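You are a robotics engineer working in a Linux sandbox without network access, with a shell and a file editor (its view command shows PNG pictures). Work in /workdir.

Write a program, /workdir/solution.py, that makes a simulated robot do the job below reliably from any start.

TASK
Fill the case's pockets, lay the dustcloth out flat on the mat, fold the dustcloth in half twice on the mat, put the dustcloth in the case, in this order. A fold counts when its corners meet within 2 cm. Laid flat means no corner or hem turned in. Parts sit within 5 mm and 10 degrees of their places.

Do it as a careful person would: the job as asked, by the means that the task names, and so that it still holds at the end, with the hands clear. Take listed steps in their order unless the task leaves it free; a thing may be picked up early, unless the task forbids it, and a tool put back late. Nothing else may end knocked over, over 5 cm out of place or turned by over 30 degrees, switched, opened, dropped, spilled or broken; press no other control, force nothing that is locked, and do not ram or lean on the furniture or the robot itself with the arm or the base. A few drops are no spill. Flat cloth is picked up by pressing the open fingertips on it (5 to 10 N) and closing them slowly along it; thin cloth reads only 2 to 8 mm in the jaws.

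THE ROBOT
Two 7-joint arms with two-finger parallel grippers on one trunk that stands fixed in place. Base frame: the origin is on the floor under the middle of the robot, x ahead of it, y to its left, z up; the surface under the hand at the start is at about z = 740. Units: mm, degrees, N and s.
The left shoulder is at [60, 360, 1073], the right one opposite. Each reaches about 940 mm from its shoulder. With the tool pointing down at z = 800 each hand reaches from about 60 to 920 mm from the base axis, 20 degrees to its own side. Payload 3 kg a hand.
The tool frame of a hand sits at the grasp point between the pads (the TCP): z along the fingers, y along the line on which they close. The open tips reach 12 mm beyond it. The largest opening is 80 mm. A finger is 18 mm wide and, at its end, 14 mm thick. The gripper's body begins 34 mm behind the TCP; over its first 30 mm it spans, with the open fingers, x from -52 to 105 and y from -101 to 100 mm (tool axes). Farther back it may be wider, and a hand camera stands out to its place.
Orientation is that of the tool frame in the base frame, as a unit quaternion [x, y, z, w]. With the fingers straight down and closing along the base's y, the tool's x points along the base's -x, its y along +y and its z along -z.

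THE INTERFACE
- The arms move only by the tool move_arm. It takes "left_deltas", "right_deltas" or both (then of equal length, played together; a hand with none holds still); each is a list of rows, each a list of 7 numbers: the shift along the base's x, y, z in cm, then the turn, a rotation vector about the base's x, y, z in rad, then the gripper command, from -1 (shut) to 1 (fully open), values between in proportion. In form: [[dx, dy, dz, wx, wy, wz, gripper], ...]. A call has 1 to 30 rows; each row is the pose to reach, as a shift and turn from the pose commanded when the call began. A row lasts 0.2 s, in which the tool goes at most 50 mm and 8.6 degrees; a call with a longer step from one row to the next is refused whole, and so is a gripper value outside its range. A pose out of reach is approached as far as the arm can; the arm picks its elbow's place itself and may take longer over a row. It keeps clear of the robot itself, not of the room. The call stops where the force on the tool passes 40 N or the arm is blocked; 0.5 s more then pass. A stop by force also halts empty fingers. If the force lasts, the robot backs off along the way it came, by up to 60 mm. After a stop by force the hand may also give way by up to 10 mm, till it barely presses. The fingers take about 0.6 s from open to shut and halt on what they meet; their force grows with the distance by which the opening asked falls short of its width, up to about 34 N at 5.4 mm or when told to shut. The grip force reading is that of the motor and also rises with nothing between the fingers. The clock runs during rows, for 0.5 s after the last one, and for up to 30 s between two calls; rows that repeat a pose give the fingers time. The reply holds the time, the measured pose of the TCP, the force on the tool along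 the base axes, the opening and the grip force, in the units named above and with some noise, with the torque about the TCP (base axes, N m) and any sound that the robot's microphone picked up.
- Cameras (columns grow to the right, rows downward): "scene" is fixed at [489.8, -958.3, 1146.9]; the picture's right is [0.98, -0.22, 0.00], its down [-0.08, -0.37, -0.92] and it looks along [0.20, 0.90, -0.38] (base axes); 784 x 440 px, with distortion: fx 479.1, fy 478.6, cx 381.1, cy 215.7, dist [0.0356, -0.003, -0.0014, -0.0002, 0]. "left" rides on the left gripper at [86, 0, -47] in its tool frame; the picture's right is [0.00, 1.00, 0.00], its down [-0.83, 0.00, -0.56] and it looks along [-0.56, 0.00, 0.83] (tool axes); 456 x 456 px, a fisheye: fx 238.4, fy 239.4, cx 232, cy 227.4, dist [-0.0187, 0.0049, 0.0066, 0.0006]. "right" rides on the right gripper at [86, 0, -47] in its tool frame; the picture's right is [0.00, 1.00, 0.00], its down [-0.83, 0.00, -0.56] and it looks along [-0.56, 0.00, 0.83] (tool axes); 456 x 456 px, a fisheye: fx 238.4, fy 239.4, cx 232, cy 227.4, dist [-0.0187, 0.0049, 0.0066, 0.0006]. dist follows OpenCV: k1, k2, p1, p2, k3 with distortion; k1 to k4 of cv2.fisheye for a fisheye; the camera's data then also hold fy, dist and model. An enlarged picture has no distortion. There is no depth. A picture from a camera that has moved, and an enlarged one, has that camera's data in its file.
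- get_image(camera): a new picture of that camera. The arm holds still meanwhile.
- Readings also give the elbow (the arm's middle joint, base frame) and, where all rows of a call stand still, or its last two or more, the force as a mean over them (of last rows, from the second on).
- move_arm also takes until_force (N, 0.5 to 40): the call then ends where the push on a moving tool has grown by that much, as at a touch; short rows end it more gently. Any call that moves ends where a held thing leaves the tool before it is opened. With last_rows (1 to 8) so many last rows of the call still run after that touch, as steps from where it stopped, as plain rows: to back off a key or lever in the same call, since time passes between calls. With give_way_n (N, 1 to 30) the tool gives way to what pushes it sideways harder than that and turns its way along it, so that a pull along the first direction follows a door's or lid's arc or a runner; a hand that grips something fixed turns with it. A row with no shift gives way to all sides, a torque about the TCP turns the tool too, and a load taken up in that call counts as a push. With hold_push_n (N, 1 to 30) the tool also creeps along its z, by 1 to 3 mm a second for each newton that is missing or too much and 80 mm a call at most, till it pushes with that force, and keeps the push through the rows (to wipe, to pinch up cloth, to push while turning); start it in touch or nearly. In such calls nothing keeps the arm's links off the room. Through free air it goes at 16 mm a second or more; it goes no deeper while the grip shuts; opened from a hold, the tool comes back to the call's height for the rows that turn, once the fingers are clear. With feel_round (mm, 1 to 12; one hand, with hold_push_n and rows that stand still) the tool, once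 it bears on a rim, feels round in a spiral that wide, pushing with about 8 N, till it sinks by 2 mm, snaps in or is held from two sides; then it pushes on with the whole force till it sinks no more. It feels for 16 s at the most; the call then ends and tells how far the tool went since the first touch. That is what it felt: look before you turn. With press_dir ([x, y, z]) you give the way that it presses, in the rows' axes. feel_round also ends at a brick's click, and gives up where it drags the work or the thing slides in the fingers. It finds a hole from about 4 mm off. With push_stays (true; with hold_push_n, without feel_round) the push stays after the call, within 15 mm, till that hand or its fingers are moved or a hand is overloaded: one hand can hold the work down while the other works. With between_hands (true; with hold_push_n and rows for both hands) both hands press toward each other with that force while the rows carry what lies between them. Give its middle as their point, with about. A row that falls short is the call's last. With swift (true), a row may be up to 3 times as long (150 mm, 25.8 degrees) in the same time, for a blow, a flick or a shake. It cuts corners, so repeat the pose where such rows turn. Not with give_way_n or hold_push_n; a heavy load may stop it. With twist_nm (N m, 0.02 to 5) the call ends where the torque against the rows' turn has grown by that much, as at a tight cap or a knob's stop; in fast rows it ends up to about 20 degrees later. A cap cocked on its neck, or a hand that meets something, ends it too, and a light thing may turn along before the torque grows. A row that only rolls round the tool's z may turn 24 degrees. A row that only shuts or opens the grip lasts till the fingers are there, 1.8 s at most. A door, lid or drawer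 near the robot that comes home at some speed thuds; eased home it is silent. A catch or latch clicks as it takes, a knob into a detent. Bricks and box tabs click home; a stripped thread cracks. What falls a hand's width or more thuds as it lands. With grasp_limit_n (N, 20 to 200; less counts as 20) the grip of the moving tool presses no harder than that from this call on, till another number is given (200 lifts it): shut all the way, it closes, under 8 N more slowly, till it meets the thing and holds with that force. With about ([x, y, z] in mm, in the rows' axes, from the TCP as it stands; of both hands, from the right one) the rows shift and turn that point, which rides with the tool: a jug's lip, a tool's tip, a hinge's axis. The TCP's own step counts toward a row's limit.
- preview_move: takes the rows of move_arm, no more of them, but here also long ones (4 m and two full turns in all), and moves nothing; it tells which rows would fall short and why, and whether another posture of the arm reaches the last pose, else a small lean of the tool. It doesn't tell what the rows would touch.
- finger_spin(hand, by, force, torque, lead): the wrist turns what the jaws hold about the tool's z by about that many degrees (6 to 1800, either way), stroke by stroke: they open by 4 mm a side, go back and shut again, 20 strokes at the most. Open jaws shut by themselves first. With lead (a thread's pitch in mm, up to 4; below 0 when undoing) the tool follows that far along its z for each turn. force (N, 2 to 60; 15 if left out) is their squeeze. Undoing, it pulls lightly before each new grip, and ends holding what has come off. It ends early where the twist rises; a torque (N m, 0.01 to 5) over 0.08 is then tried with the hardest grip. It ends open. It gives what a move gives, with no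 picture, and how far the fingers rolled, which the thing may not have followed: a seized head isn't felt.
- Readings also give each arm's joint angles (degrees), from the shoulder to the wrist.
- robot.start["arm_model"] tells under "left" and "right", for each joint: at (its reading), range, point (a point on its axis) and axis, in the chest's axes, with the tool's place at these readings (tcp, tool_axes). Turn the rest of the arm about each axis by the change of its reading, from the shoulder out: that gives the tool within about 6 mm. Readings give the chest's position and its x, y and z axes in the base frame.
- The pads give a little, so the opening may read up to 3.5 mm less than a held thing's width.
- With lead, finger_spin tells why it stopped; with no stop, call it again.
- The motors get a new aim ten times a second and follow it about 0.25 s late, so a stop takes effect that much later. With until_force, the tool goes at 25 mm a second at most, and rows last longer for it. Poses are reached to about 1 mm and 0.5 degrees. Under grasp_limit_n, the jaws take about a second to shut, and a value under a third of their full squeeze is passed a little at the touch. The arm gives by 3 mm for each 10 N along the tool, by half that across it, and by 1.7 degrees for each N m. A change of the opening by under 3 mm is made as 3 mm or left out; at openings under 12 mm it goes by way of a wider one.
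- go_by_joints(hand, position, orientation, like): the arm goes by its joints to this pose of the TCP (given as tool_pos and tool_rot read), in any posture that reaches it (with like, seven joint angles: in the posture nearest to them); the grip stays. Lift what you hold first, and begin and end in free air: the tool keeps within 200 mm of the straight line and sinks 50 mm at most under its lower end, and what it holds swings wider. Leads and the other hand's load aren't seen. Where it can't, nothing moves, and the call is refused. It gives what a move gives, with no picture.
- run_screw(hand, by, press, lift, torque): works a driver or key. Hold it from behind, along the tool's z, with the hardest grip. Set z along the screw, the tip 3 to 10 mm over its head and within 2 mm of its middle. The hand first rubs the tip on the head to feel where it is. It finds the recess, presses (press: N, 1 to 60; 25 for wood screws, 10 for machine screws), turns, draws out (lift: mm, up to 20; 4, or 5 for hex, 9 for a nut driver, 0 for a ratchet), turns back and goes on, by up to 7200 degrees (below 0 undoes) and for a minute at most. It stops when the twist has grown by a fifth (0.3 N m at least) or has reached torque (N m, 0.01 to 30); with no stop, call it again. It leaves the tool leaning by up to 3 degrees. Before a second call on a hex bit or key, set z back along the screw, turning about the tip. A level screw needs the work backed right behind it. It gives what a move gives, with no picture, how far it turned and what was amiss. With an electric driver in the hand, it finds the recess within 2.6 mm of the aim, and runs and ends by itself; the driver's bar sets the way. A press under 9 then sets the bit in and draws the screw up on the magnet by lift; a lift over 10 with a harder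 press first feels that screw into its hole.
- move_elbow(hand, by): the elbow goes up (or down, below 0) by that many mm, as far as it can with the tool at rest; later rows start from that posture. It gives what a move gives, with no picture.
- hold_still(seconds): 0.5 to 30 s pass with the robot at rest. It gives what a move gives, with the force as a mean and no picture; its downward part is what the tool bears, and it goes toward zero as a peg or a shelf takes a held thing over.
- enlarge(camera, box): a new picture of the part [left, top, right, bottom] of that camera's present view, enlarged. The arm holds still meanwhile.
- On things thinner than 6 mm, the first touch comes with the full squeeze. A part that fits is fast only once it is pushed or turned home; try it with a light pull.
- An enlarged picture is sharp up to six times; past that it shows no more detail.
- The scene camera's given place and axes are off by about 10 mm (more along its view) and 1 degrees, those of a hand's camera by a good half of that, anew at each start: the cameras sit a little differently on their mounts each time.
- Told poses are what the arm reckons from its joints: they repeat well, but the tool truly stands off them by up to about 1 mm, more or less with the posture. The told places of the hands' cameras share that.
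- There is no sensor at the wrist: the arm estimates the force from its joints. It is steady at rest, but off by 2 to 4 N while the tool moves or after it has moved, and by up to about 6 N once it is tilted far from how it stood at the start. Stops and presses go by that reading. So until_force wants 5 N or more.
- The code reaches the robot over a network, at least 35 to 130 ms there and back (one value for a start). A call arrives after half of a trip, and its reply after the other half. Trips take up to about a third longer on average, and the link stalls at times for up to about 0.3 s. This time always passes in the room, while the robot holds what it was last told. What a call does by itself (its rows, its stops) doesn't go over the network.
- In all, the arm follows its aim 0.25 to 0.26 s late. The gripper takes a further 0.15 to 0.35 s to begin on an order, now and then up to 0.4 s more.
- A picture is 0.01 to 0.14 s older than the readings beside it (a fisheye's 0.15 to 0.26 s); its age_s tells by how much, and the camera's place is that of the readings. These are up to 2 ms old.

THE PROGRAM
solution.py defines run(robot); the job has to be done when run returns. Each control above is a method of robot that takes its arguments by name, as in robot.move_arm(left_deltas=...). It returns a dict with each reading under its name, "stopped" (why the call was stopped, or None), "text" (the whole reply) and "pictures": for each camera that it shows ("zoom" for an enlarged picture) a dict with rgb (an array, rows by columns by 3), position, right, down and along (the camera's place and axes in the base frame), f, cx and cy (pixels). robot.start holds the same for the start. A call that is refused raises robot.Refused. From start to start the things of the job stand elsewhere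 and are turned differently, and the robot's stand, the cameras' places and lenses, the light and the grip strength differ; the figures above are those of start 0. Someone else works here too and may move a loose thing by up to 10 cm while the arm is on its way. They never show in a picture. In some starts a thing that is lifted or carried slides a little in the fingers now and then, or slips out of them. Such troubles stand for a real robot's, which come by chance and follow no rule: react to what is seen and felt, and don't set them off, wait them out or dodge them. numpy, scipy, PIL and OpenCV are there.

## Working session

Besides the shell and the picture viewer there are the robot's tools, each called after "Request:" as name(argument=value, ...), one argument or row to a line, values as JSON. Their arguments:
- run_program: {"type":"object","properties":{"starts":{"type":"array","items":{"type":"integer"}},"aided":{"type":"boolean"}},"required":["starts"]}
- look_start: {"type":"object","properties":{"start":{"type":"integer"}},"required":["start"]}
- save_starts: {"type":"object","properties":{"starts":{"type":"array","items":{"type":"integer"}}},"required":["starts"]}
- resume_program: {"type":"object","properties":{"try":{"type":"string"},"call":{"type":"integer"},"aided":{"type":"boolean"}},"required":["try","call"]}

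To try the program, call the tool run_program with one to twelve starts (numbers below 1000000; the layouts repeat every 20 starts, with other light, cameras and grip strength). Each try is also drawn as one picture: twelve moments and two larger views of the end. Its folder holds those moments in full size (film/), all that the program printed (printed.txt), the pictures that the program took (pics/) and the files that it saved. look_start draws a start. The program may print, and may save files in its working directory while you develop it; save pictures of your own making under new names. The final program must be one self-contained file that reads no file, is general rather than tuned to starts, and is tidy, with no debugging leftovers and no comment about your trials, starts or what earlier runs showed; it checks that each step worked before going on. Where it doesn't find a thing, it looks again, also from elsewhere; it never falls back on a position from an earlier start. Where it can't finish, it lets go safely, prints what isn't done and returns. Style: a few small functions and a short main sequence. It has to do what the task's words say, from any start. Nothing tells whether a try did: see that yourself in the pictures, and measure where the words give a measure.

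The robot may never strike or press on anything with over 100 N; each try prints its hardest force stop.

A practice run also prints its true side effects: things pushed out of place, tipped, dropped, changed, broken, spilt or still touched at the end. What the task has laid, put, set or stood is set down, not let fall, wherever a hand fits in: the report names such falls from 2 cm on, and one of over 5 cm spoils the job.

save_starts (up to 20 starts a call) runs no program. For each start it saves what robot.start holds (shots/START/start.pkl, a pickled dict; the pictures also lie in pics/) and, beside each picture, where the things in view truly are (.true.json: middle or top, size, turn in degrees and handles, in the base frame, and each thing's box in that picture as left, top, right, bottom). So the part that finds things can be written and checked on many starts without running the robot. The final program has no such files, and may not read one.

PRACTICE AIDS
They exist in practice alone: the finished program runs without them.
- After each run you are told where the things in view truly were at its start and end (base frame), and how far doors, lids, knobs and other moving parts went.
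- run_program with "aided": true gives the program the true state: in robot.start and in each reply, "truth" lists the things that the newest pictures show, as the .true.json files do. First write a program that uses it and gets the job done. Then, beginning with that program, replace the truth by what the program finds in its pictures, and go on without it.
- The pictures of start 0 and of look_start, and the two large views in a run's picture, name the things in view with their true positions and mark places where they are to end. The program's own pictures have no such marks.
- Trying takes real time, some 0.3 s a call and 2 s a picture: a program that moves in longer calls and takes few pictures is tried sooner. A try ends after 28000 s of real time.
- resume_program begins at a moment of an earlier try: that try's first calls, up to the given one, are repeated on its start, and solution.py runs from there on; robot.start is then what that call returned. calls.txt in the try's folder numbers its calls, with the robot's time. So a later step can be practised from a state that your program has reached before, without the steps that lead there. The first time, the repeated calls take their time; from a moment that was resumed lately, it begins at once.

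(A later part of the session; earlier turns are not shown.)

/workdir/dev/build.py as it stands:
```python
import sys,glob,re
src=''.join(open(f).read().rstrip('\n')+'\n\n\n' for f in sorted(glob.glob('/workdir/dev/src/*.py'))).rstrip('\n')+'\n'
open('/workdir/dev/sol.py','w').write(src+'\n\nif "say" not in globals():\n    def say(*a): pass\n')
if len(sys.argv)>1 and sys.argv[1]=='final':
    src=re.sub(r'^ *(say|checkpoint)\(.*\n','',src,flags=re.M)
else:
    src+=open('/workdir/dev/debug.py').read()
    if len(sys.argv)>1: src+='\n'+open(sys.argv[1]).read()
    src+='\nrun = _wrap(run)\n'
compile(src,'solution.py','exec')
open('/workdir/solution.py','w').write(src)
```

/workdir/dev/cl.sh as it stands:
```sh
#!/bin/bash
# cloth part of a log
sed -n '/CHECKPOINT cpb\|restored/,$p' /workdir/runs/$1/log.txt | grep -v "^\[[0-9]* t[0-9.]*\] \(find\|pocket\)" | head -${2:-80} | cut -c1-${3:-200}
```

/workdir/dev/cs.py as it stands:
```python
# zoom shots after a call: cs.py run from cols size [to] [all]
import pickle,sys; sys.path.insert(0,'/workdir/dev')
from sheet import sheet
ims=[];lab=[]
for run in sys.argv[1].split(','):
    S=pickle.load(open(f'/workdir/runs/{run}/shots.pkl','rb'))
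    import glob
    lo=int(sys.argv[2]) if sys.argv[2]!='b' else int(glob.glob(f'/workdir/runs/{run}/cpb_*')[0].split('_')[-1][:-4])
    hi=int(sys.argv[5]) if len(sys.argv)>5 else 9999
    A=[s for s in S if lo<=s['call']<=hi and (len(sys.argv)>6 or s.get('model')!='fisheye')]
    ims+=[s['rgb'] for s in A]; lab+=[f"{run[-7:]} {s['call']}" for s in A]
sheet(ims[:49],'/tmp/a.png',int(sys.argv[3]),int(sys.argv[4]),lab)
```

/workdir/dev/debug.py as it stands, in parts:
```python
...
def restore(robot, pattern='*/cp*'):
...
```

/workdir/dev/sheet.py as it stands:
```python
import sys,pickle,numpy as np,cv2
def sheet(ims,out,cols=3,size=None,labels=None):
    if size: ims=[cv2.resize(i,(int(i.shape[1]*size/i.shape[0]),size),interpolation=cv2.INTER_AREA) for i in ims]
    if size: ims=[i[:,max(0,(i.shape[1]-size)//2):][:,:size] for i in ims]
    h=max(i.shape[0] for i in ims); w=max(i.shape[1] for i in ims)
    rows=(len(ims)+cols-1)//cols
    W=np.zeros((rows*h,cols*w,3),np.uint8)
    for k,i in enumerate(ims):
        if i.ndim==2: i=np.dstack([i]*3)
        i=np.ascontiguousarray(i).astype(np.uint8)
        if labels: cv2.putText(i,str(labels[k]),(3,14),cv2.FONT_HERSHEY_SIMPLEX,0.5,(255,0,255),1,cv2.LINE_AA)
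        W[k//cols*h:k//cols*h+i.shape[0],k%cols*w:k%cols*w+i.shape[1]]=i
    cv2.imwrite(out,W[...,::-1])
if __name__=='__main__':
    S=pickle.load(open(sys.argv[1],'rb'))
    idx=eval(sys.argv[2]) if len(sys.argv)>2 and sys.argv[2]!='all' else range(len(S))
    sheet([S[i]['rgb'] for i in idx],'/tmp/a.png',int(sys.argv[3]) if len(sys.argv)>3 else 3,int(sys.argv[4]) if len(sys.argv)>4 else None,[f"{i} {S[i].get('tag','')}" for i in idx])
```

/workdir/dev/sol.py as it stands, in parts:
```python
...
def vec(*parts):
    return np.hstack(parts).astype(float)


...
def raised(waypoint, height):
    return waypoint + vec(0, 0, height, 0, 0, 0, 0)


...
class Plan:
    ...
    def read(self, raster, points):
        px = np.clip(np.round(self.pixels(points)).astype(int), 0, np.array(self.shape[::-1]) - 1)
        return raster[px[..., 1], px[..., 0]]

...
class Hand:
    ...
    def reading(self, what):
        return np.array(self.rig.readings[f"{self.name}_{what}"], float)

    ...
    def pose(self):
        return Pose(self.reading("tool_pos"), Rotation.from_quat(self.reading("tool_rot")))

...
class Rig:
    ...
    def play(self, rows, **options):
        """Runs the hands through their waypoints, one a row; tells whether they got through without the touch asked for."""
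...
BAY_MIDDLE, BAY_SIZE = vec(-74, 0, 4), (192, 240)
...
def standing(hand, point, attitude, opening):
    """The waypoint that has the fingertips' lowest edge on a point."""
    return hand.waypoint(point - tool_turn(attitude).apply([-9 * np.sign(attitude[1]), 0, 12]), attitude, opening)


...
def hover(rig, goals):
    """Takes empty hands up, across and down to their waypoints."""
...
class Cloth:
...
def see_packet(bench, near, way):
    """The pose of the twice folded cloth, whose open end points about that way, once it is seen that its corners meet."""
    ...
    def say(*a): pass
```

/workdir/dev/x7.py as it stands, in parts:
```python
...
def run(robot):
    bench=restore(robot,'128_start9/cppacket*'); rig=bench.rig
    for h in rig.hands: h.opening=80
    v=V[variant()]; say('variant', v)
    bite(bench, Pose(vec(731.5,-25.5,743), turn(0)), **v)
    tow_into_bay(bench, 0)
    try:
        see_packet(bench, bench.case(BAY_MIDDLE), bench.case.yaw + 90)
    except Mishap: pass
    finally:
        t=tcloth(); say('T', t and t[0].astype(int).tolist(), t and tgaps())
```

View /tmp/a.png

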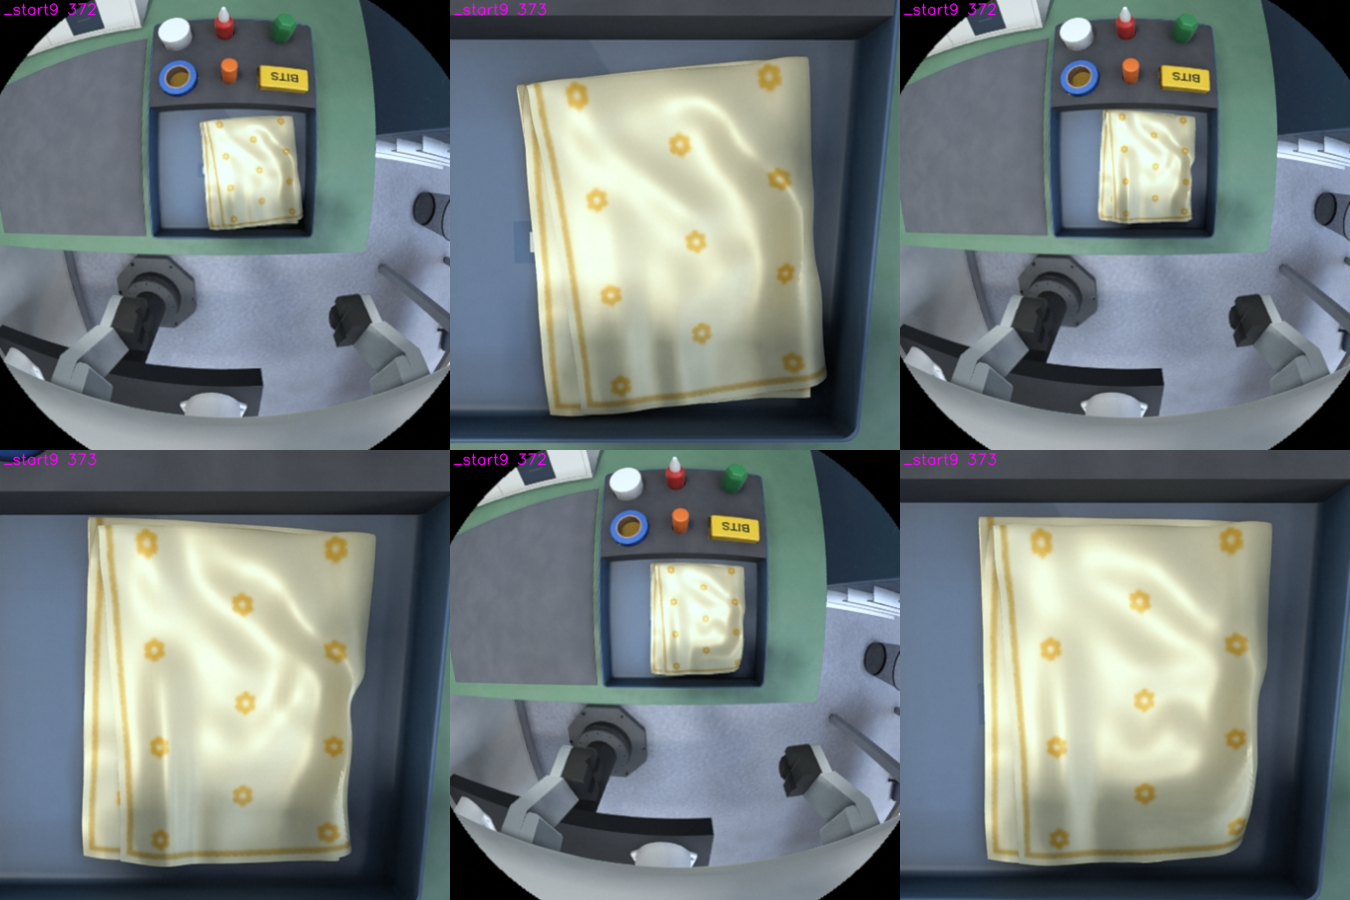

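```bash
cd /workdir && cat dev/src/60_flat.py; tail -3 runs/139_start9/calls.txt | cut -c1-200
```

```text
# ---------------------------------------------------------------- laying the cloth flat

STROKE_ROWS = 18


def trail(bench, hand):
    """Lifts the cloth clear with one hand and draws it out along the table, so that a corner trails last."""
    rig, side = bench.rig, hand.side
    start, end = bench.lane - 150 * side, bench.lane + (350 if side > 0 else -200)
    hanging = tipped(outward(hand), 30, -45 * side)
    hover(rig, {rig.other(hand): aside(rig.other(hand))})
    rig.move({hand: [hand.toward(hand.pose.at + 120 * UP), hand.waypoint(vec(660, start + 200 * side, 1210), hanging),
                     hand.waypoint(vec(670, start, 1195), hanging)]}, speed=30)
    rig.rest(0.5)
    rig.move({hand: [hand.waypoint(vec(670, end, 785), outward(hand))]}, speed=25)


def abreast(bench, spacing, x, z):
    """Both hands side by side across the lane, leaning forward as far as that reach needs."""
    return {hand: hand.waypoint(vec(x, bench.lane + hand.side * spacing / 2, z),
                                tipped(outward(hand) + [0, 8, 0], np.clip((x - 740) / 4.5, 0, 28), 0)) for hand in bench.rig.hands}


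def stretch(bench, x, z):
    """Lifts the cloth with both hands and draws them apart till it is taut. Gives their spacing."""
    rig = bench.rig
    spacing = norm(rig.left.pose.at - rig.right.pose.at) - 10
    rig.move(together({hand: hand.toward(hand.pose.at + 50 * UP) for hand in rig.hands},
                      abreast(bench, spacing, 690, 940), abreast(bench, spacing, x, z)), speed=24)
    rig.move(together(abreast(bench, 470, x, z)), speed=2.5, until_force=6)
    rig.rest(0.5)
    say("stretch", spacing + 10, norm(rig.left.pose.at - rig.right.pose.at), rig.left.reading("width"), rig.right.reading("width"))
    spacing = norm(rig.left.pose.at - rig.right.pose.at)
    if spacing > 462 or not all(map(has_cloth, rig.hands)):
        raise Slip("the cloth slipped as it was stretched")
    return spacing - 4


def pinch_any(bench, tips, hands):
    """Pinches the first of the tips that one of the hands can get at. Gives that hand."""
    for tip in tips:
        for hand in hands:
            place = tip_pinch(bench, hand, tip)
            if place:
                if len(hands) > 1:
                    hover(bench.rig, {bench.rig.other(hand): aside(bench.rig.other(hand))})
                grasp(bench.rig, {hand: place})
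                return hand
    raise Mishap("no tip of the cloth is in reach")


def open_by_diagonal(bench, cloth):
    """Gets hold of two opposite corners and lays the cloth down doubled, so that all four corners show."""
    rig, tips = bench.rig, sorted(cloth.tips, key=lambda tip: -tip.likeness)
    for enough in 395, 375, 350:
        hand = pinch_any(bench, tips, rig.hands)
        trail(bench, hand)
        cloth = see_cloth(bench, vec(700, bench.lane - 20 * hand.side, 0))
        tips = sorted(cloth.tips, key=lambda tip: -norm(tip.at - hand.pose.at) - 20 * tip.likeness)
        say("tail", *[vec(tip.at[:2], tip.way, norm((tip.at - hand.pose.at)[:2]), tip.likeness) for tip in tips[:2]])
        if tips and norm((tips[0].at - hand.pose.at)[:2]) > enough:
            pinch_any(bench, tips[:1], [rig.other(hand)])
            spacing = stretch(bench, 850, 1010)
            rig.move(together(abreast(bench, spacing, 860, 960), abreast(bench, spacing, 600, 765)), speed=18)
            release(rig, rig.hands)
            return
        release(rig, [hand])


def corner_pinch(bench, hand, cloth, tip, along, inward):
    """A pinch across the hem at a corner that lies open, or else None."""
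    for inset in 11, 18:
        start, way = tip.at + inset * along, bearing(-along)
        if cloth.covers(start - 4 * along + np.arange(12, 66, 6)[:, None] * inward).all():
            place = plan_pinch(bench, hand, start + 31 * inward, way, inward)
            return place if place and abs(place.attitude[0] - way) < 25 else None
    return None


def plan_hem(bench, cloth):
    """The best pinches at the ends of a long hem that lies on top, and whether both ends lie open; or None."""
    plans = []
    for ends in combinations(sorted(cloth.tips, key=lambda tip: -tip.at[1]), 2):
        span = ends[0].at - ends[1].at
        if 298 < norm(span) < 370 and span[1] > 0.55 * norm(span):
            share, course = cloth.hem_between(*ends)
            across = np.cross(UP, unit(span))
            across *= np.sign(cloth.covers(course + 30 * across).mean() - cloth.covers(course - 30 * across).mean() + 1e-3)
            pinches, open_ends = {}, 0
            for hand, tip, stripe in zip(bench.rig.hands, ends, (course, course[::-1])):
                along = unit(stripe[25] - stripe[3])
                inward = np.cross(UP, along) * np.sign(np.cross(UP, along) @ across)
                place = corner_pinch(bench, hand, cloth, tip, along, inward)
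                pinches[hand], open_ends = place or tip_pinch(bench, hand, tip), open_ends + bool(place)
            say("hem", ends[0].at[:2], ends[1].at[:2], round(float(share), 2), norm(span), open_ends, all(pinches.values()))
            if share > 0.7 and all(pinches.values()):
                merit = 3 * share + 0.2 * open_ends + norm(span) / 150 - course[:, 0].mean() / 600
                plans.append((merit, pinches, open_ends == 2 and norm(span) > 325))
    return max(plans, key=lambda plan: plan[0])[1:] if plans else None


def plan_stroke(bench, hand, spots, rise):
    """The path on which the shut fingertips go through the spots, that much over the mat or the table; or None."""
    heights, on_mat = bench.heights(10), (vec(MAT_SIZE) / 2 - np.abs(bench.mat.inverse()(spots)[:, :2])).min(1)
    spots = np.c_[spots[:, :2], np.interp(on_mat, [0, 12], [TABLE_Z, bench.mat.at[2]]) + rise]
    for facing, lean in product((0, 20, -15, 40, 70), (22, 10, 28, 35)):
        path = [standing(hand, spot, (facing * hand.side, lean, 0), 0) for spot in spots]
        if all(hand.reaches(w[:3], w[3:6], 14, may_flip=False) and bench.overlap(heights, hull_at(w)) < 5 for w in path[::-1]):
            return path
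    return None


def stroke(rig, paths):
    """Sets the fingertips down, draws them along their paths and lifts them. One call does it, so that the push stays even."""
    if not all(paths.values()):
        raise Mishap("the cloth's corners are out of reach")
    say("stroke", *[vec(path[0][:2], path[-1][:2], path[0][3:5]).round() for path in paths.values()])
    hover(rig, {hand: raised(path[0], 13) for hand, path in paths.items()})
    rig.play({hand: [raised(path[0], z) for z in (9, 6, 4, 2, 1, 0, 0)] + path + [raised(path[-1], z) for z in (0, 0, 6, 15, 30)]
              for hand, path in paths.items()})


def slide(bench, corners, goals, end):
    """Presses on the left and right corner of the near (-1) or far (1) hem and draws these as far toward their goals as
    reach allows, keeping the hem taut."""
    def track(hand, corner, goal):
        offsets = [(18 if end < 0 else -8, -inset * hand.side, 0) for inset in (20 if end < 0 else 11, 24, 36, 48, 62)]
        spots = np.linspace(corner, goal, STROKE_ROWS)
        return next(filter(None, (plan_stroke(bench, hand, spots + offset, -2.8) for offset in offsets)), None)

    goals = np.mean(goals, 0) + np.outer([0.5, -0.5], unit(goals[0] - goals[1])) * max(norm(corners[0] - corners[1]) + 4, LONG_SIDE)
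    for share in 1, 0.9, 0.75, 0.5:
        paths = {hand: track(hand, at, at + share * (goal - at)) for hand, at, goal in zip(bench.rig.hands, corners, goals)}
        if all(paths.values()):
            break
    stroke(bench.rig, paths)


def dog_ears(cloth, pose):
    """The corners of the spread cloth that are turned in: for each its direction, and the middle and length of its crease."""
    corners = [(way, *cloth.corner(way)) for way in pose.yaw + vec(45, 135, -135, -45)]
    say("corners", vec([corner[2] for corner in corners]))
    return [corner for corner in corners if corner[2] > 12]


def brush_out(bench, way, middle, length):
    """Skims outward over a turned-in corner and presses it down."""
    hand = bench.rig.left if way > 0 else bench.rig.right
    spots = middle + np.linspace(-length / 2 - 28, length / 4, STROKE_ROWS)[:, None] * heading(way)
    stroke(bench.rig, {hand: plan_stroke(bench, hand, spots, vec([2.3] * (STROKE_ROWS - 1), -1))})


def hem_corners(pose, end):
    """The left and the right corner of the flat cloth's near (-1) or far (1) hem."""
    return pose([[end * SHORT_SIDE / 2, side * LONG_SIDE / 2, 0] for side in (1, -1)])


def slide_flat(bench, pose, goal):
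    """Draws the flat cloth to a new pose by the hem that leads."""
    end = 1 if goal.at[0] > pose.at[0] else -1
    slide(bench, hem_corners(pose, end), hem_corners(goal, end), end)


def flat_place(bench):
    return Pose(vec(bench.mat.at[0] - 18, bench.lane, bench.mat.at[2]), turn(0))


def lay_by_hem(bench, pinches, neat):
    """Hangs the cloth from a long hem and lays it down. Held neatly, it is let go with that hem hanging over the table's
    edge, where the pinched creases fall open, and is then drawn back onto the mat. Otherwise the free hem is laid nearest."""
    rig, edge = bench.rig, bench.edge_x
    grasp(rig, pinches)
    spacing = stretch(bench, 820 if neat else edge + 40, 1065)
    if neat and spacing > 305:
        rig.move(together(*[abreast(bench, spacing, x, z) for x, z in ((820, 1020), (edge + 5, 790), (edge - 45, 755))]), speed=20)
        release(rig, rig.hands, (-20, 0, 30), 50)
        cloth = see_cloth(bench, flat_place(bench).at)
        corners = cloth.farthest(45), cloth.farthest(-45)
        if abs(norm(corners[0] - corners[1]) - LONG_SIDE) < 40:
            slide(bench, corners, hem_corners(flat_place(bench), 1), 1)
    else:
        rig.move(together(*[abreast(bench, spacing, x, z) for x, z in ((edge + 10, 1018), (edge + 305, 780))]), speed=20)
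        release(rig, rig.hands)


def lay_flat(bench):
    """Works on the cloth till it lies flat and square on the mat. Gives its pose."""
    brushed = False
    for _ in range(16):
        cloth = see_cloth(bench, bench.cloth.middle if bench.cloth else bench.mat.at + [-30, 300, 0])
        pose, gap = cloth.fit((SHORT_SIDE, LONG_SIDE))
        spread, ears = gap < 20 and abs(pose.yaw) < 25, dog_ears(cloth, pose)
        over_mat = (np.abs(bench.mat.inverse()(cloth.outline)[:, :2]) - vec(MAT_SIZE) / 2).max()
        say("flat?", gap, pose.at, pose.yaw, over_mat)
        brushed = spread and bool(ears) and not brushed
        try:
            if brushed:
                for ear in ears:
                    brush_out(bench, *ear)
            elif spread and gap < 11 and not ears:
                if over_mat < 2:
                    return pose
                slide_flat(bench, pose, flat_place(bench))
            elif hem := plan_hem(bench, cloth):
                lay_by_hem(bench, *hem)
            else:
                open_by_diagonal(bench, cloth)
        except Mishap as mishap:
            say("mishap", mishap)
            put_down(bench)
    raise Trouble("the dustcloth could not be laid flat")
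399 854.7 s hold_still
400 854.8 s get_image
401 855.3 s enlarge
```

```bash
cd /workdir && cat > dev/x8.py <<'EOF'
MAX_REAL=400
def variant():
    n=int(open('/workdir/dev/counter').read()); open('/workdir/dev/counter','w').write(str(n+1)); return n
def rub(bench, a, b, rise):
    rig, hand = bench.rig, bench.rig.right
    path=[standing(hand, vec(s, 744+rise), (-90,0,0), 0) for s in np.linspace(a,b,8)]
    hover(rig, {hand: raised(path[0], 13)})
    rig.play({hand: [raised(path[0], z) for z in (9, 6, 4, 2, 1, 0, 0)] + path + [path[-1]]*2})
    say('force', hand.reading('contact_force'), hand.pose.at)
    rig.play({hand: [raised(path[-1], z) for z in (0, 6, 15, 30)]})
    try: see_packet(bench, bench.case(BAY_MIDDLE), bench.case.yaw + 90)
    except Mishap: pass
def run(robot):
    bench=restore(robot,'128_start9/cppacket*'); rig=bench.rig
    for h in rig.hands: h.opening=80
    rub(bench, (618,-405), (618,-389), 4.0)
    rub(bench, (618,-405), (618,-395), 2.5)
    rub(bench, (618,-405), (618,-395), 1)
EOF
echo 0 > dev/counter; python3 dev/build.py dev/x8.py
```

```text
(no output)
```

Request:
resume_program(
  try="139_start9",
  call=401,
  aided=true,
)

```text
start 9: the program ran to its end; ended at 904 s after 22 calls; force stops 0; side effects: none; picture: runs/141_start9/film.png
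truly, at the start (base frame, mm): grease pot middle [786.0, 94.0, 763.0], turned 130.0 degrees; thread lock bottle middle [836.0, -185.0, 782.0], turned 131.0 degrees; tape roll middle [642.0, -82.0, 754.0], turned -50.0 degrees; wax stick middle [786.0, -198.0, 773.0], turned 131.0 degrees; bit box middle [800.0, -112.0, 756.0], turned 164.0 degrees; short screwdriver middle [732.0, -17.0, 756.0], turned -175.0 degrees; dustcloth middle [735.0, 329.0, 763.0], its own corners [[655.0, 368.0, 741.0], [694.0, 259.0, 741.0], [723.0, 238.0, 741.0], [792.0, 415.0, 750.0]], 21% lying open; mat top [745.0, -50.0, 742.0], turned -90.0 degrees; case top [676.0, -410.0, 744.0], turned -90.0 degrees
truly, at the end (base frame, mm): grease pot middle [889.0, -326.0, 793.0], turned 87.0 degrees; thread lock bottle middle [894.0, -398.0, 812.0], turned 139.0 degrees; tape roll middle [814.0, -332.0, 784.0], turned -75.0 degrees; wax stick middle [813.0, -405.0, 803.0], turned 105.0 degrees; bit box middle [813.0, -483.0, 786.0], turned 89.0 degrees; short screwdriver middle [891.0, -481.0, 794.0], turned 142.0 degrees; dustcloth middle [673.0, -411.0, 747.0], its own corners [[606.0, -322.0, 747.0], [608.0, -322.0, 748.0], [607.0, -322.0, 749.0], [600.0, -338.0, 755.0]], 26% lying open; mat top [745.0, -50.0, 742.0], turned -90.0 degrees; case top [676.0, -410.0, 744.0], turned -90.0 degrees; blue kit case middle [750.0, -410.0, 763.0], turned -90.0 degrees
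```

```bash
cd /workdir && for r in 141; do dev/cl.sh ${r}_start9 30 200; done; python3 dev/cs.py 141_start9 0 3 450 999
```

```text
restored /workdir/runs/128_start9/cppacket_360.pkl 569.1950463262467
[362 t863.7] force [1.  0.9 0.2] [ 618.2 -389.6  760.4]
[364 t866.4] elbow right -33.8 [-15.5  30.5  11.5 124.1 -13.7  26.4 -83.2]
[368 t871.7] cloth [ 675.1 -425.6  743. ] 26 ([[601, -341, 748], [602, -341, 748], [601, -341, 749], [596, -358, 754]], 0.26, [1, 1, 19, 1, 19, 18])
[368 t871.7] stagger [20.  0.]
[368 t871.7] packet 5.7 [ 675.9 -426.   743. ] 83.0 [7.8 8. ] 20.0
[370 t881.1] force [ 0.4 -0.2  3.3] [ 617.8 -395.   759.3]
[375 t887.9] cloth [ 673.5 -419.   743. ] 26 ([[603, -332, 748], [604, -331, 748], [603, -332, 749], [597, -348, 755]], 0.26, [1, 1, 18, 2, 20, 18])
[375 t887.9] stagger [19. 10.]
[375 t887.9] packet 6.4 [ 674.4 -419.6  743. ] 80.2 [7.5 8.5] 21.5
[377 t897.0] force [-0.1 -1.9  3.4] [ 618.7 -395.7  759. ]
[382 t903.8] cloth [ 672.5 -412.3  743. ] 26 ([[606, -322, 747], [608, -322, 748], [607, -322, 749], [600, -338, 755]], 0.26, [2, 2, 19, 1, 19, 18])
[382 t903.8] stagger [19.  0.]
[382 t903.8] packet 6.4 [ 673.3 -412.9  743. ] 77.1 [6.5 8.2] 19.0
real 53 cpu 2
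```

View /tmp/a.png

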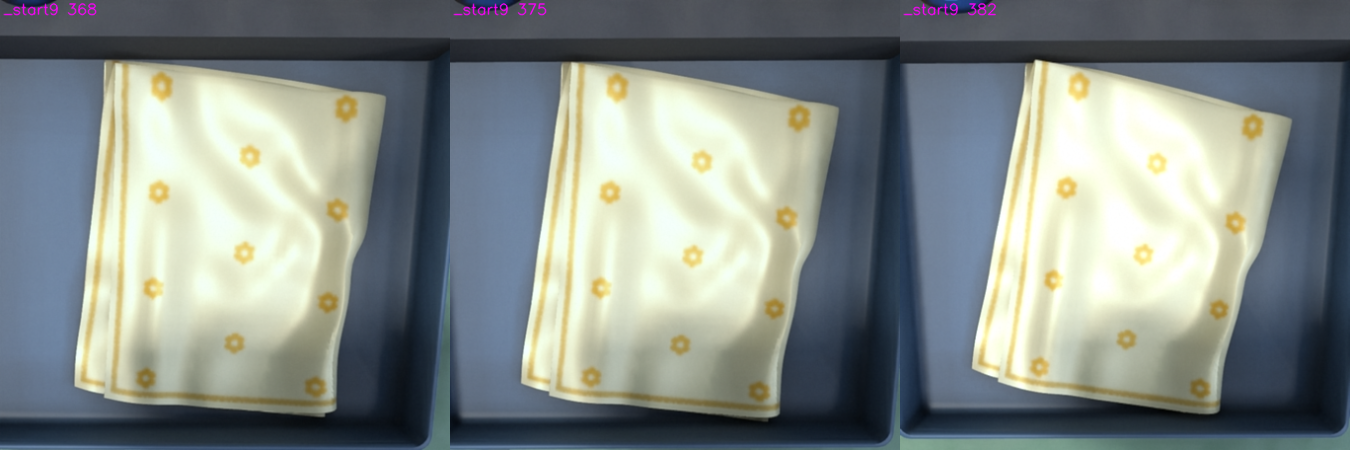

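```bash
cd /workdir && cat > dev/x8.py <<'EOF'
MAX_REAL=400
def rub(bench, a, b, rise):
    rig, hand = bench.rig, bench.rig.right
    path=[standing(hand, vec(s, 742+rise), (0,15,0), 0) for s in np.linspace(a,b,8)]
    hover(rig, {hand: raised(path[0], 16)})
    rig.play({hand: [raised(path[0], z) for z in (12, 9, 6, 4, 2, 1, 0, 0)] + path + [path[-1]]*2})
    say('force', hand.reading('contact_force'), hand.pose.at)
    rig.play({hand: [raised(path[-1], z) for z in (0, 6, 15, 30)]})
    try: see_packet(bench, vec(730,0,0), 0)
    except Mishap: pass
def run(robot):
    bench=restore(robot,'128_start9/cppacket*'); rig=bench.rig
    for h in rig.hands: h.opening=80
    rub(bench, (765,40), (777,40), 6.0)
    rub(bench, (765,40), (777,40), 4.5)
    rub(bench, (765,40), (777,40), 3)
EOF
python3 dev/build.py dev/x8.py
```

```text
(no output)
```

Request:
resume_program(
  try="128_start9",
  call=388,
  aided=true,
)

```text
start 9: the program ran to its end; ended at 858 s after 21 calls; force stops 0; side effects: none; picture: runs/142_start9/film.png
truly, at the start (base frame, mm): grease pot middle [786.0, 94.0, 763.0], turned 130.0 degrees; thread lock bottle middle [836.0, -185.0, 782.0], turned 131.0 degrees; tape roll middle [642.0, -82.0, 754.0], turned -50.0 degrees; wax stick middle [786.0, -198.0, 773.0], turned 131.0 degrees; bit box middle [800.0, -112.0, 756.0], turned 164.0 degrees; short screwdriver middle [732.0, -17.0, 756.0], turned -175.0 degrees; dustcloth middle [735.0, 329.0, 763.0], its own corners [[655.0, 368.0, 741.0], [694.0, 259.0, 741.0], [723.0, 238.0, 741.0], [792.0, 415.0, 750.0]], 21% lying open; mat top [745.0, -50.0, 742.0], turned -90.0 degrees; case top [676.0, -410.0, 744.0], turned -90.0 degrees
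truly, at the end (base frame, mm): grease pot middle [889.0, -326.0, 793.0], turned 87.0 degrees; thread lock bottle middle [894.0, -398.0, 812.0], turned 139.0 degrees; tape roll middle [814.0, -332.0, 784.0], turned -75.0 degrees; wax stick middle [813.0, -405.0, 803.0], turned 105.0 degrees; bit box middle [813.0, -483.0, 786.0], turned 89.0 degrees; short screwdriver middle [891.0, -481.0, 794.0], turned 142.0 degrees; dustcloth middle [736.0, -22.0, 745.0], its own corners [[803.0, 60.0, 746.0], [802.0, 60.0, 747.0], [813.0, 60.0, 745.0], [809.0, 59.0, 753.0]], 26% lying open; mat top [745.0, -50.0, 742.0], turned -90.0 degrees; case top [676.0, -410.0, 744.0], turned -90.0 degrees; leaflet middle [1064.0, -46.0, 873.0], turned -95.0 degrees
```

```bash
cd /workdir && for r in 142; do dev/cl.sh ${r}_start9 30 200; done; python3 dev/cs.py 142_start9 0 3 450 999
```

```text
restored /workdir/runs/128_start9/cppacket_360.pkl 457.29164772548603
[362 t826.3] force [ 0.3  0.2 -0.3] [782.5  39.8 761.3]
[367 t831.2] cloth [731.4 -24.8 743. ] 27 ([[803, 60, 746], [802, 60, 747], [811, 61, 748], [800, 62, 754]], 0.27, [1, 8, 9, 9, 8, 13])
[367 t831.2] stagger [12.  1.]
[367 t831.2] packet 5.8 [731.3 -25.6 743. ] 0.2 [ 9.1 10.2] 12.0
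[369 t839.1] force [ 0.8  1.5 -1.4] [782.7  40.2 760.2]
[374 t844.2] cloth [731.8 -24.5 743. ] 27 ([[803, 60, 746], [802, 60, 747], [811, 61, 746], [802, 62, 753]], 0.27, [1, 8, 7, 9, 6, 11])
[374 t844.2] stagger [11.  1.]
[374 t844.2] packet 5.3 [732.  -25.3 743. ] -0.1 [10. 10.] 11.0
[376 t851.9] force [0.3 0.6 1.3] [782.2  40.1 759.3]
[381 t856.9] cloth [734.  -25.2 743. ] 27 ([[803, 60, 746], [802, 60, 747], [813, 60, 745], [809, 59, 753]], 0.26, [1, 10, 9, 11, 9, 9])
[381 t856.9] stagger [5. 1.]
[381 t856.9] packet 5.1 [734.2 -25.8 743. ] -0.7 [ 6.4 10.1] 5.1
real 54 cpu 2
```

View /tmp/a.png

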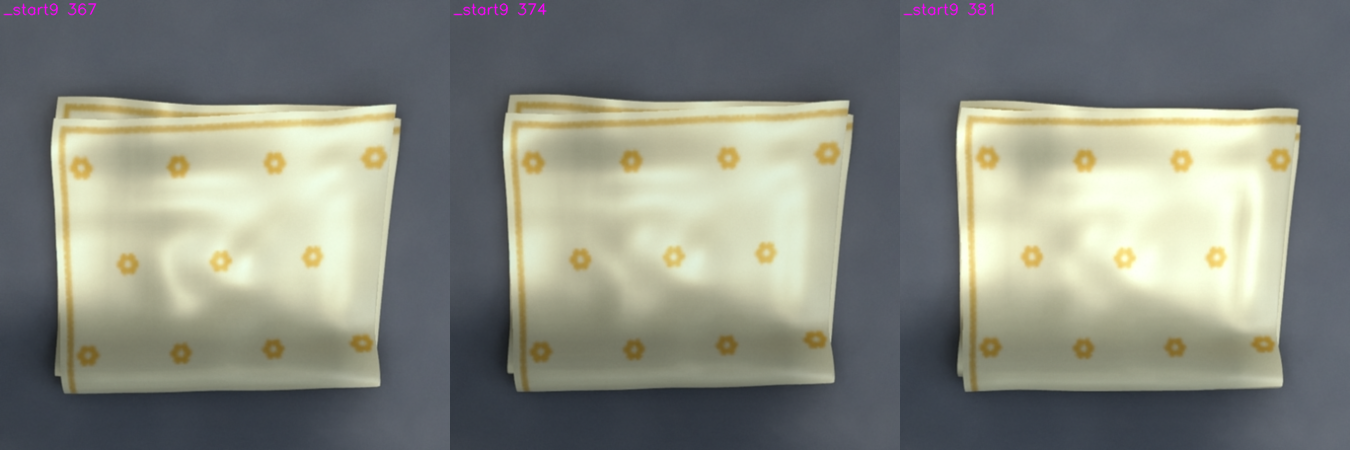

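```bash
cd /workdir && tail -1 runs/142_start9/calls.txt && python3 - <<'EOF'
import re
s=open('dev/x7.py').read()
s=re.sub(r"V=\[.*\]\n","V=[dict(inside=32, opening=46, roll=3, push=8, look=False), dict(inside=26, opening=44, roll=0, push=22, look=False)]\n",s)
s=s.replace("vec(731.5,-25.5,743)","vec(735,-25.8,743)")
open('dev/x7.py','w').write(s)
EOF
echo 0 > dev/counter; python3 dev/build.py dev/x7.py
```

```text
409 857.6 s enlarge
```

Request:
resume_program(
  try="142_start9",
  call=409,
  aided=true,
)

```text
start 9: the program ran to its end; ended at 894 s after 13 calls; force stops 0; side effects: none; picture: runs/143_start9/film.png
truly, at the start (base frame, mm): grease pot middle [786.0, 94.0, 763.0], turned 130.0 degrees; thread lock bottle middle [836.0, -185.0, 782.0], turned 131.0 degrees; tape roll middle [642.0, -82.0, 754.0], turned -50.0 degrees; wax stick middle [786.0, -198.0, 773.0], turned 131.0 degrees; bit box middle [800.0, -112.0, 756.0], turned 164.0 degrees; short screwdriver middle [732.0, -17.0, 756.0], turned -175.0 degrees; dustcloth middle [735.0, 329.0, 763.0], its own corners [[655.0, 368.0, 741.0], [694.0, 259.0, 741.0], [723.0, 238.0, 741.0], [792.0, 415.0, 750.0]], 21% lying open; mat top [745.0, -50.0, 742.0], turned -90.0 degrees; case top [676.0, -410.0, 744.0], turned -90.0 degrees
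truly, at the end (base frame, mm): grease pot middle [889.0, -326.0, 793.0], turned 87.0 degrees; thread lock bottle middle [894.0, -398.0, 812.0], turned 139.0 degrees; tape roll middle [814.0, -332.0, 784.0], turned -75.0 degrees; wax stick middle [813.0, -405.0, 803.0], turned 105.0 degrees; bit box middle [813.0, -483.0, 786.0], turned 89.0 degrees; short screwdriver middle [891.0, -481.0, 794.0], turned 142.0 degrees; dustcloth middle [675.0, -432.0, 748.0], its own corners [[588.0, -363.0, 746.0], [589.0, -362.0, 747.0], [590.0, -359.0, 749.0], [589.0, -376.0, 754.0]], 26% lying open; mat top [745.0, -50.0, 742.0], turned -90.0 degrees; case top [676.0, -410.0, 744.0], turned -90.0 degrees; blue kit case middle [750.0, -410.0, 763.0], turned -90.0 degrees
```

Request:
resume_program(
  try="142_start9",
  call=409,
  aided=true,
)

```text
start 9: the program ran to its end; ended at 894 s after 13 calls; force stops 0; side effects: none; picture: runs/144_start9/film.png
truly, at the start (base frame, mm): grease pot middle [786.0, 94.0, 763.0], turned 130.0 degrees; thread lock bottle middle [836.0, -185.0, 782.0], turned 131.0 degrees; tape roll middle [642.0, -82.0, 754.0], turned -50.0 degrees; wax stick middle [786.0, -198.0, 773.0], turned 131.0 degrees; bit box middle [800.0, -112.0, 756.0], turned 164.0 degrees; short screwdriver middle [732.0, -17.0, 756.0], turned -175.0 degrees; dustcloth middle [735.0, 329.0, 763.0], its own corners [[655.0, 368.0, 741.0], [694.0, 259.0, 741.0], [723.0, 238.0, 741.0], [792.0, 415.0, 750.0]], 21% lying open; mat top [745.0, -50.0, 742.0], turned -90.0 degrees; case top [676.0, -410.0, 744.0], turned -90.0 degrees
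truly, at the end (base frame, mm): grease pot middle [889.0, -326.0, 793.0], turned 87.0 degrees; thread lock bottle middle [894.0, -398.0, 812.0], turned 139.0 degrees; tape roll middle [814.0, -332.0, 784.0], turned -75.0 degrees; wax stick middle [813.0, -405.0, 803.0], turned 105.0 degrees; bit box middle [813.0, -483.0, 786.0], turned 89.0 degrees; short screwdriver middle [891.0, -481.0, 794.0], turned 142.0 degrees; dustcloth middle [674.0, -427.0, 747.0], its own corners [[587.0, -360.0, 746.0], [590.0, -358.0, 746.0], [588.0, -358.0, 747.0], [590.0, -363.0, 754.0]], 26% lying open; mat top [745.0, -50.0, 742.0], turned -90.0 degrees; case top [676.0, -410.0, 744.0], turned -90.0 degrees; blue kit case middle [750.0, -410.0, 763.0], turned -90.0 degrees
```

```bash
cd /workdir && for r in 143 144; do dev/cl.sh ${r}_start9 30 200; done; python3 dev/cs.py 143_start9,144_start9 0 3 450 999
```

```text
restored /workdir/runs/128_start9/cppacket_360.pkl 495.3754124920244
[360 t857.6] variant {'inside': 32, 'opening': 46, 'roll': 3, 'push': 8, 'look': False}
[362 t865.9] touch -0.1
[364 t871.3] shut 8 ('right', 2.8)
[369 t890.1] elbow right -61.0 [ -35.6   33.4   23.8  109.9  -19.7   40.8 -179.8]
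[373 t893.5] cloth [ 674.9 -432.6  743. ] 26 ([[588, -363, 746], [589, -362, 747], [590, -359, 749], [589, -376, 754]], 0.26, [2, 5, 15, 4, 16, 18])
[373 t893.5] stagger [20.  2.]
[373 t893.5] packet 5.5 [ 675.2 -432.9  743. ] 89.6 [4.9 5.7] 20.1
[373 t893.5] T [[588, -363, 746], [589, -362, 747], [590, -359, 749], [589, -376, 754]] [2, 5, 15, 4, 16, 18]
real 103 cpu 1
restored /workdir/runs/128_start9/cppacket_360.pkl 495.2780225509418
[360 t857.6] variant {'inside': 26, 'opening': 44, 'roll': 0, 'push': 22, 'look': False}
[362 t865.6] touch 2.1
[364 t870.8] shut 22 ('right', 3.0)
[369 t889.6] elbow right -58.1 [ -34.6   33.    22.7  110.2  -18.9   40.2 -180.2]
[373 t892.9] cloth [ 674.9 -429.8  743. ] 27 ([[587, -360, 746], [590, -358, 746], [588, -358, 747], [590, -363, 754]], 0.26, [4, 2, 9, 2, 9, 9])
[373 t892.9] stagger [9. 1.]
[373 t892.9] packet 3.9 [ 674.8 -430.   743. ] -88.9 [4.6 6.2] 9.1
[373 t892.9] T [[587, -360, 746], [590, -358, 746], [588, -358, 747], [590, -363, 754]] [4, 2, 9, 2, 9, 9]
real 87 cpu 1
```

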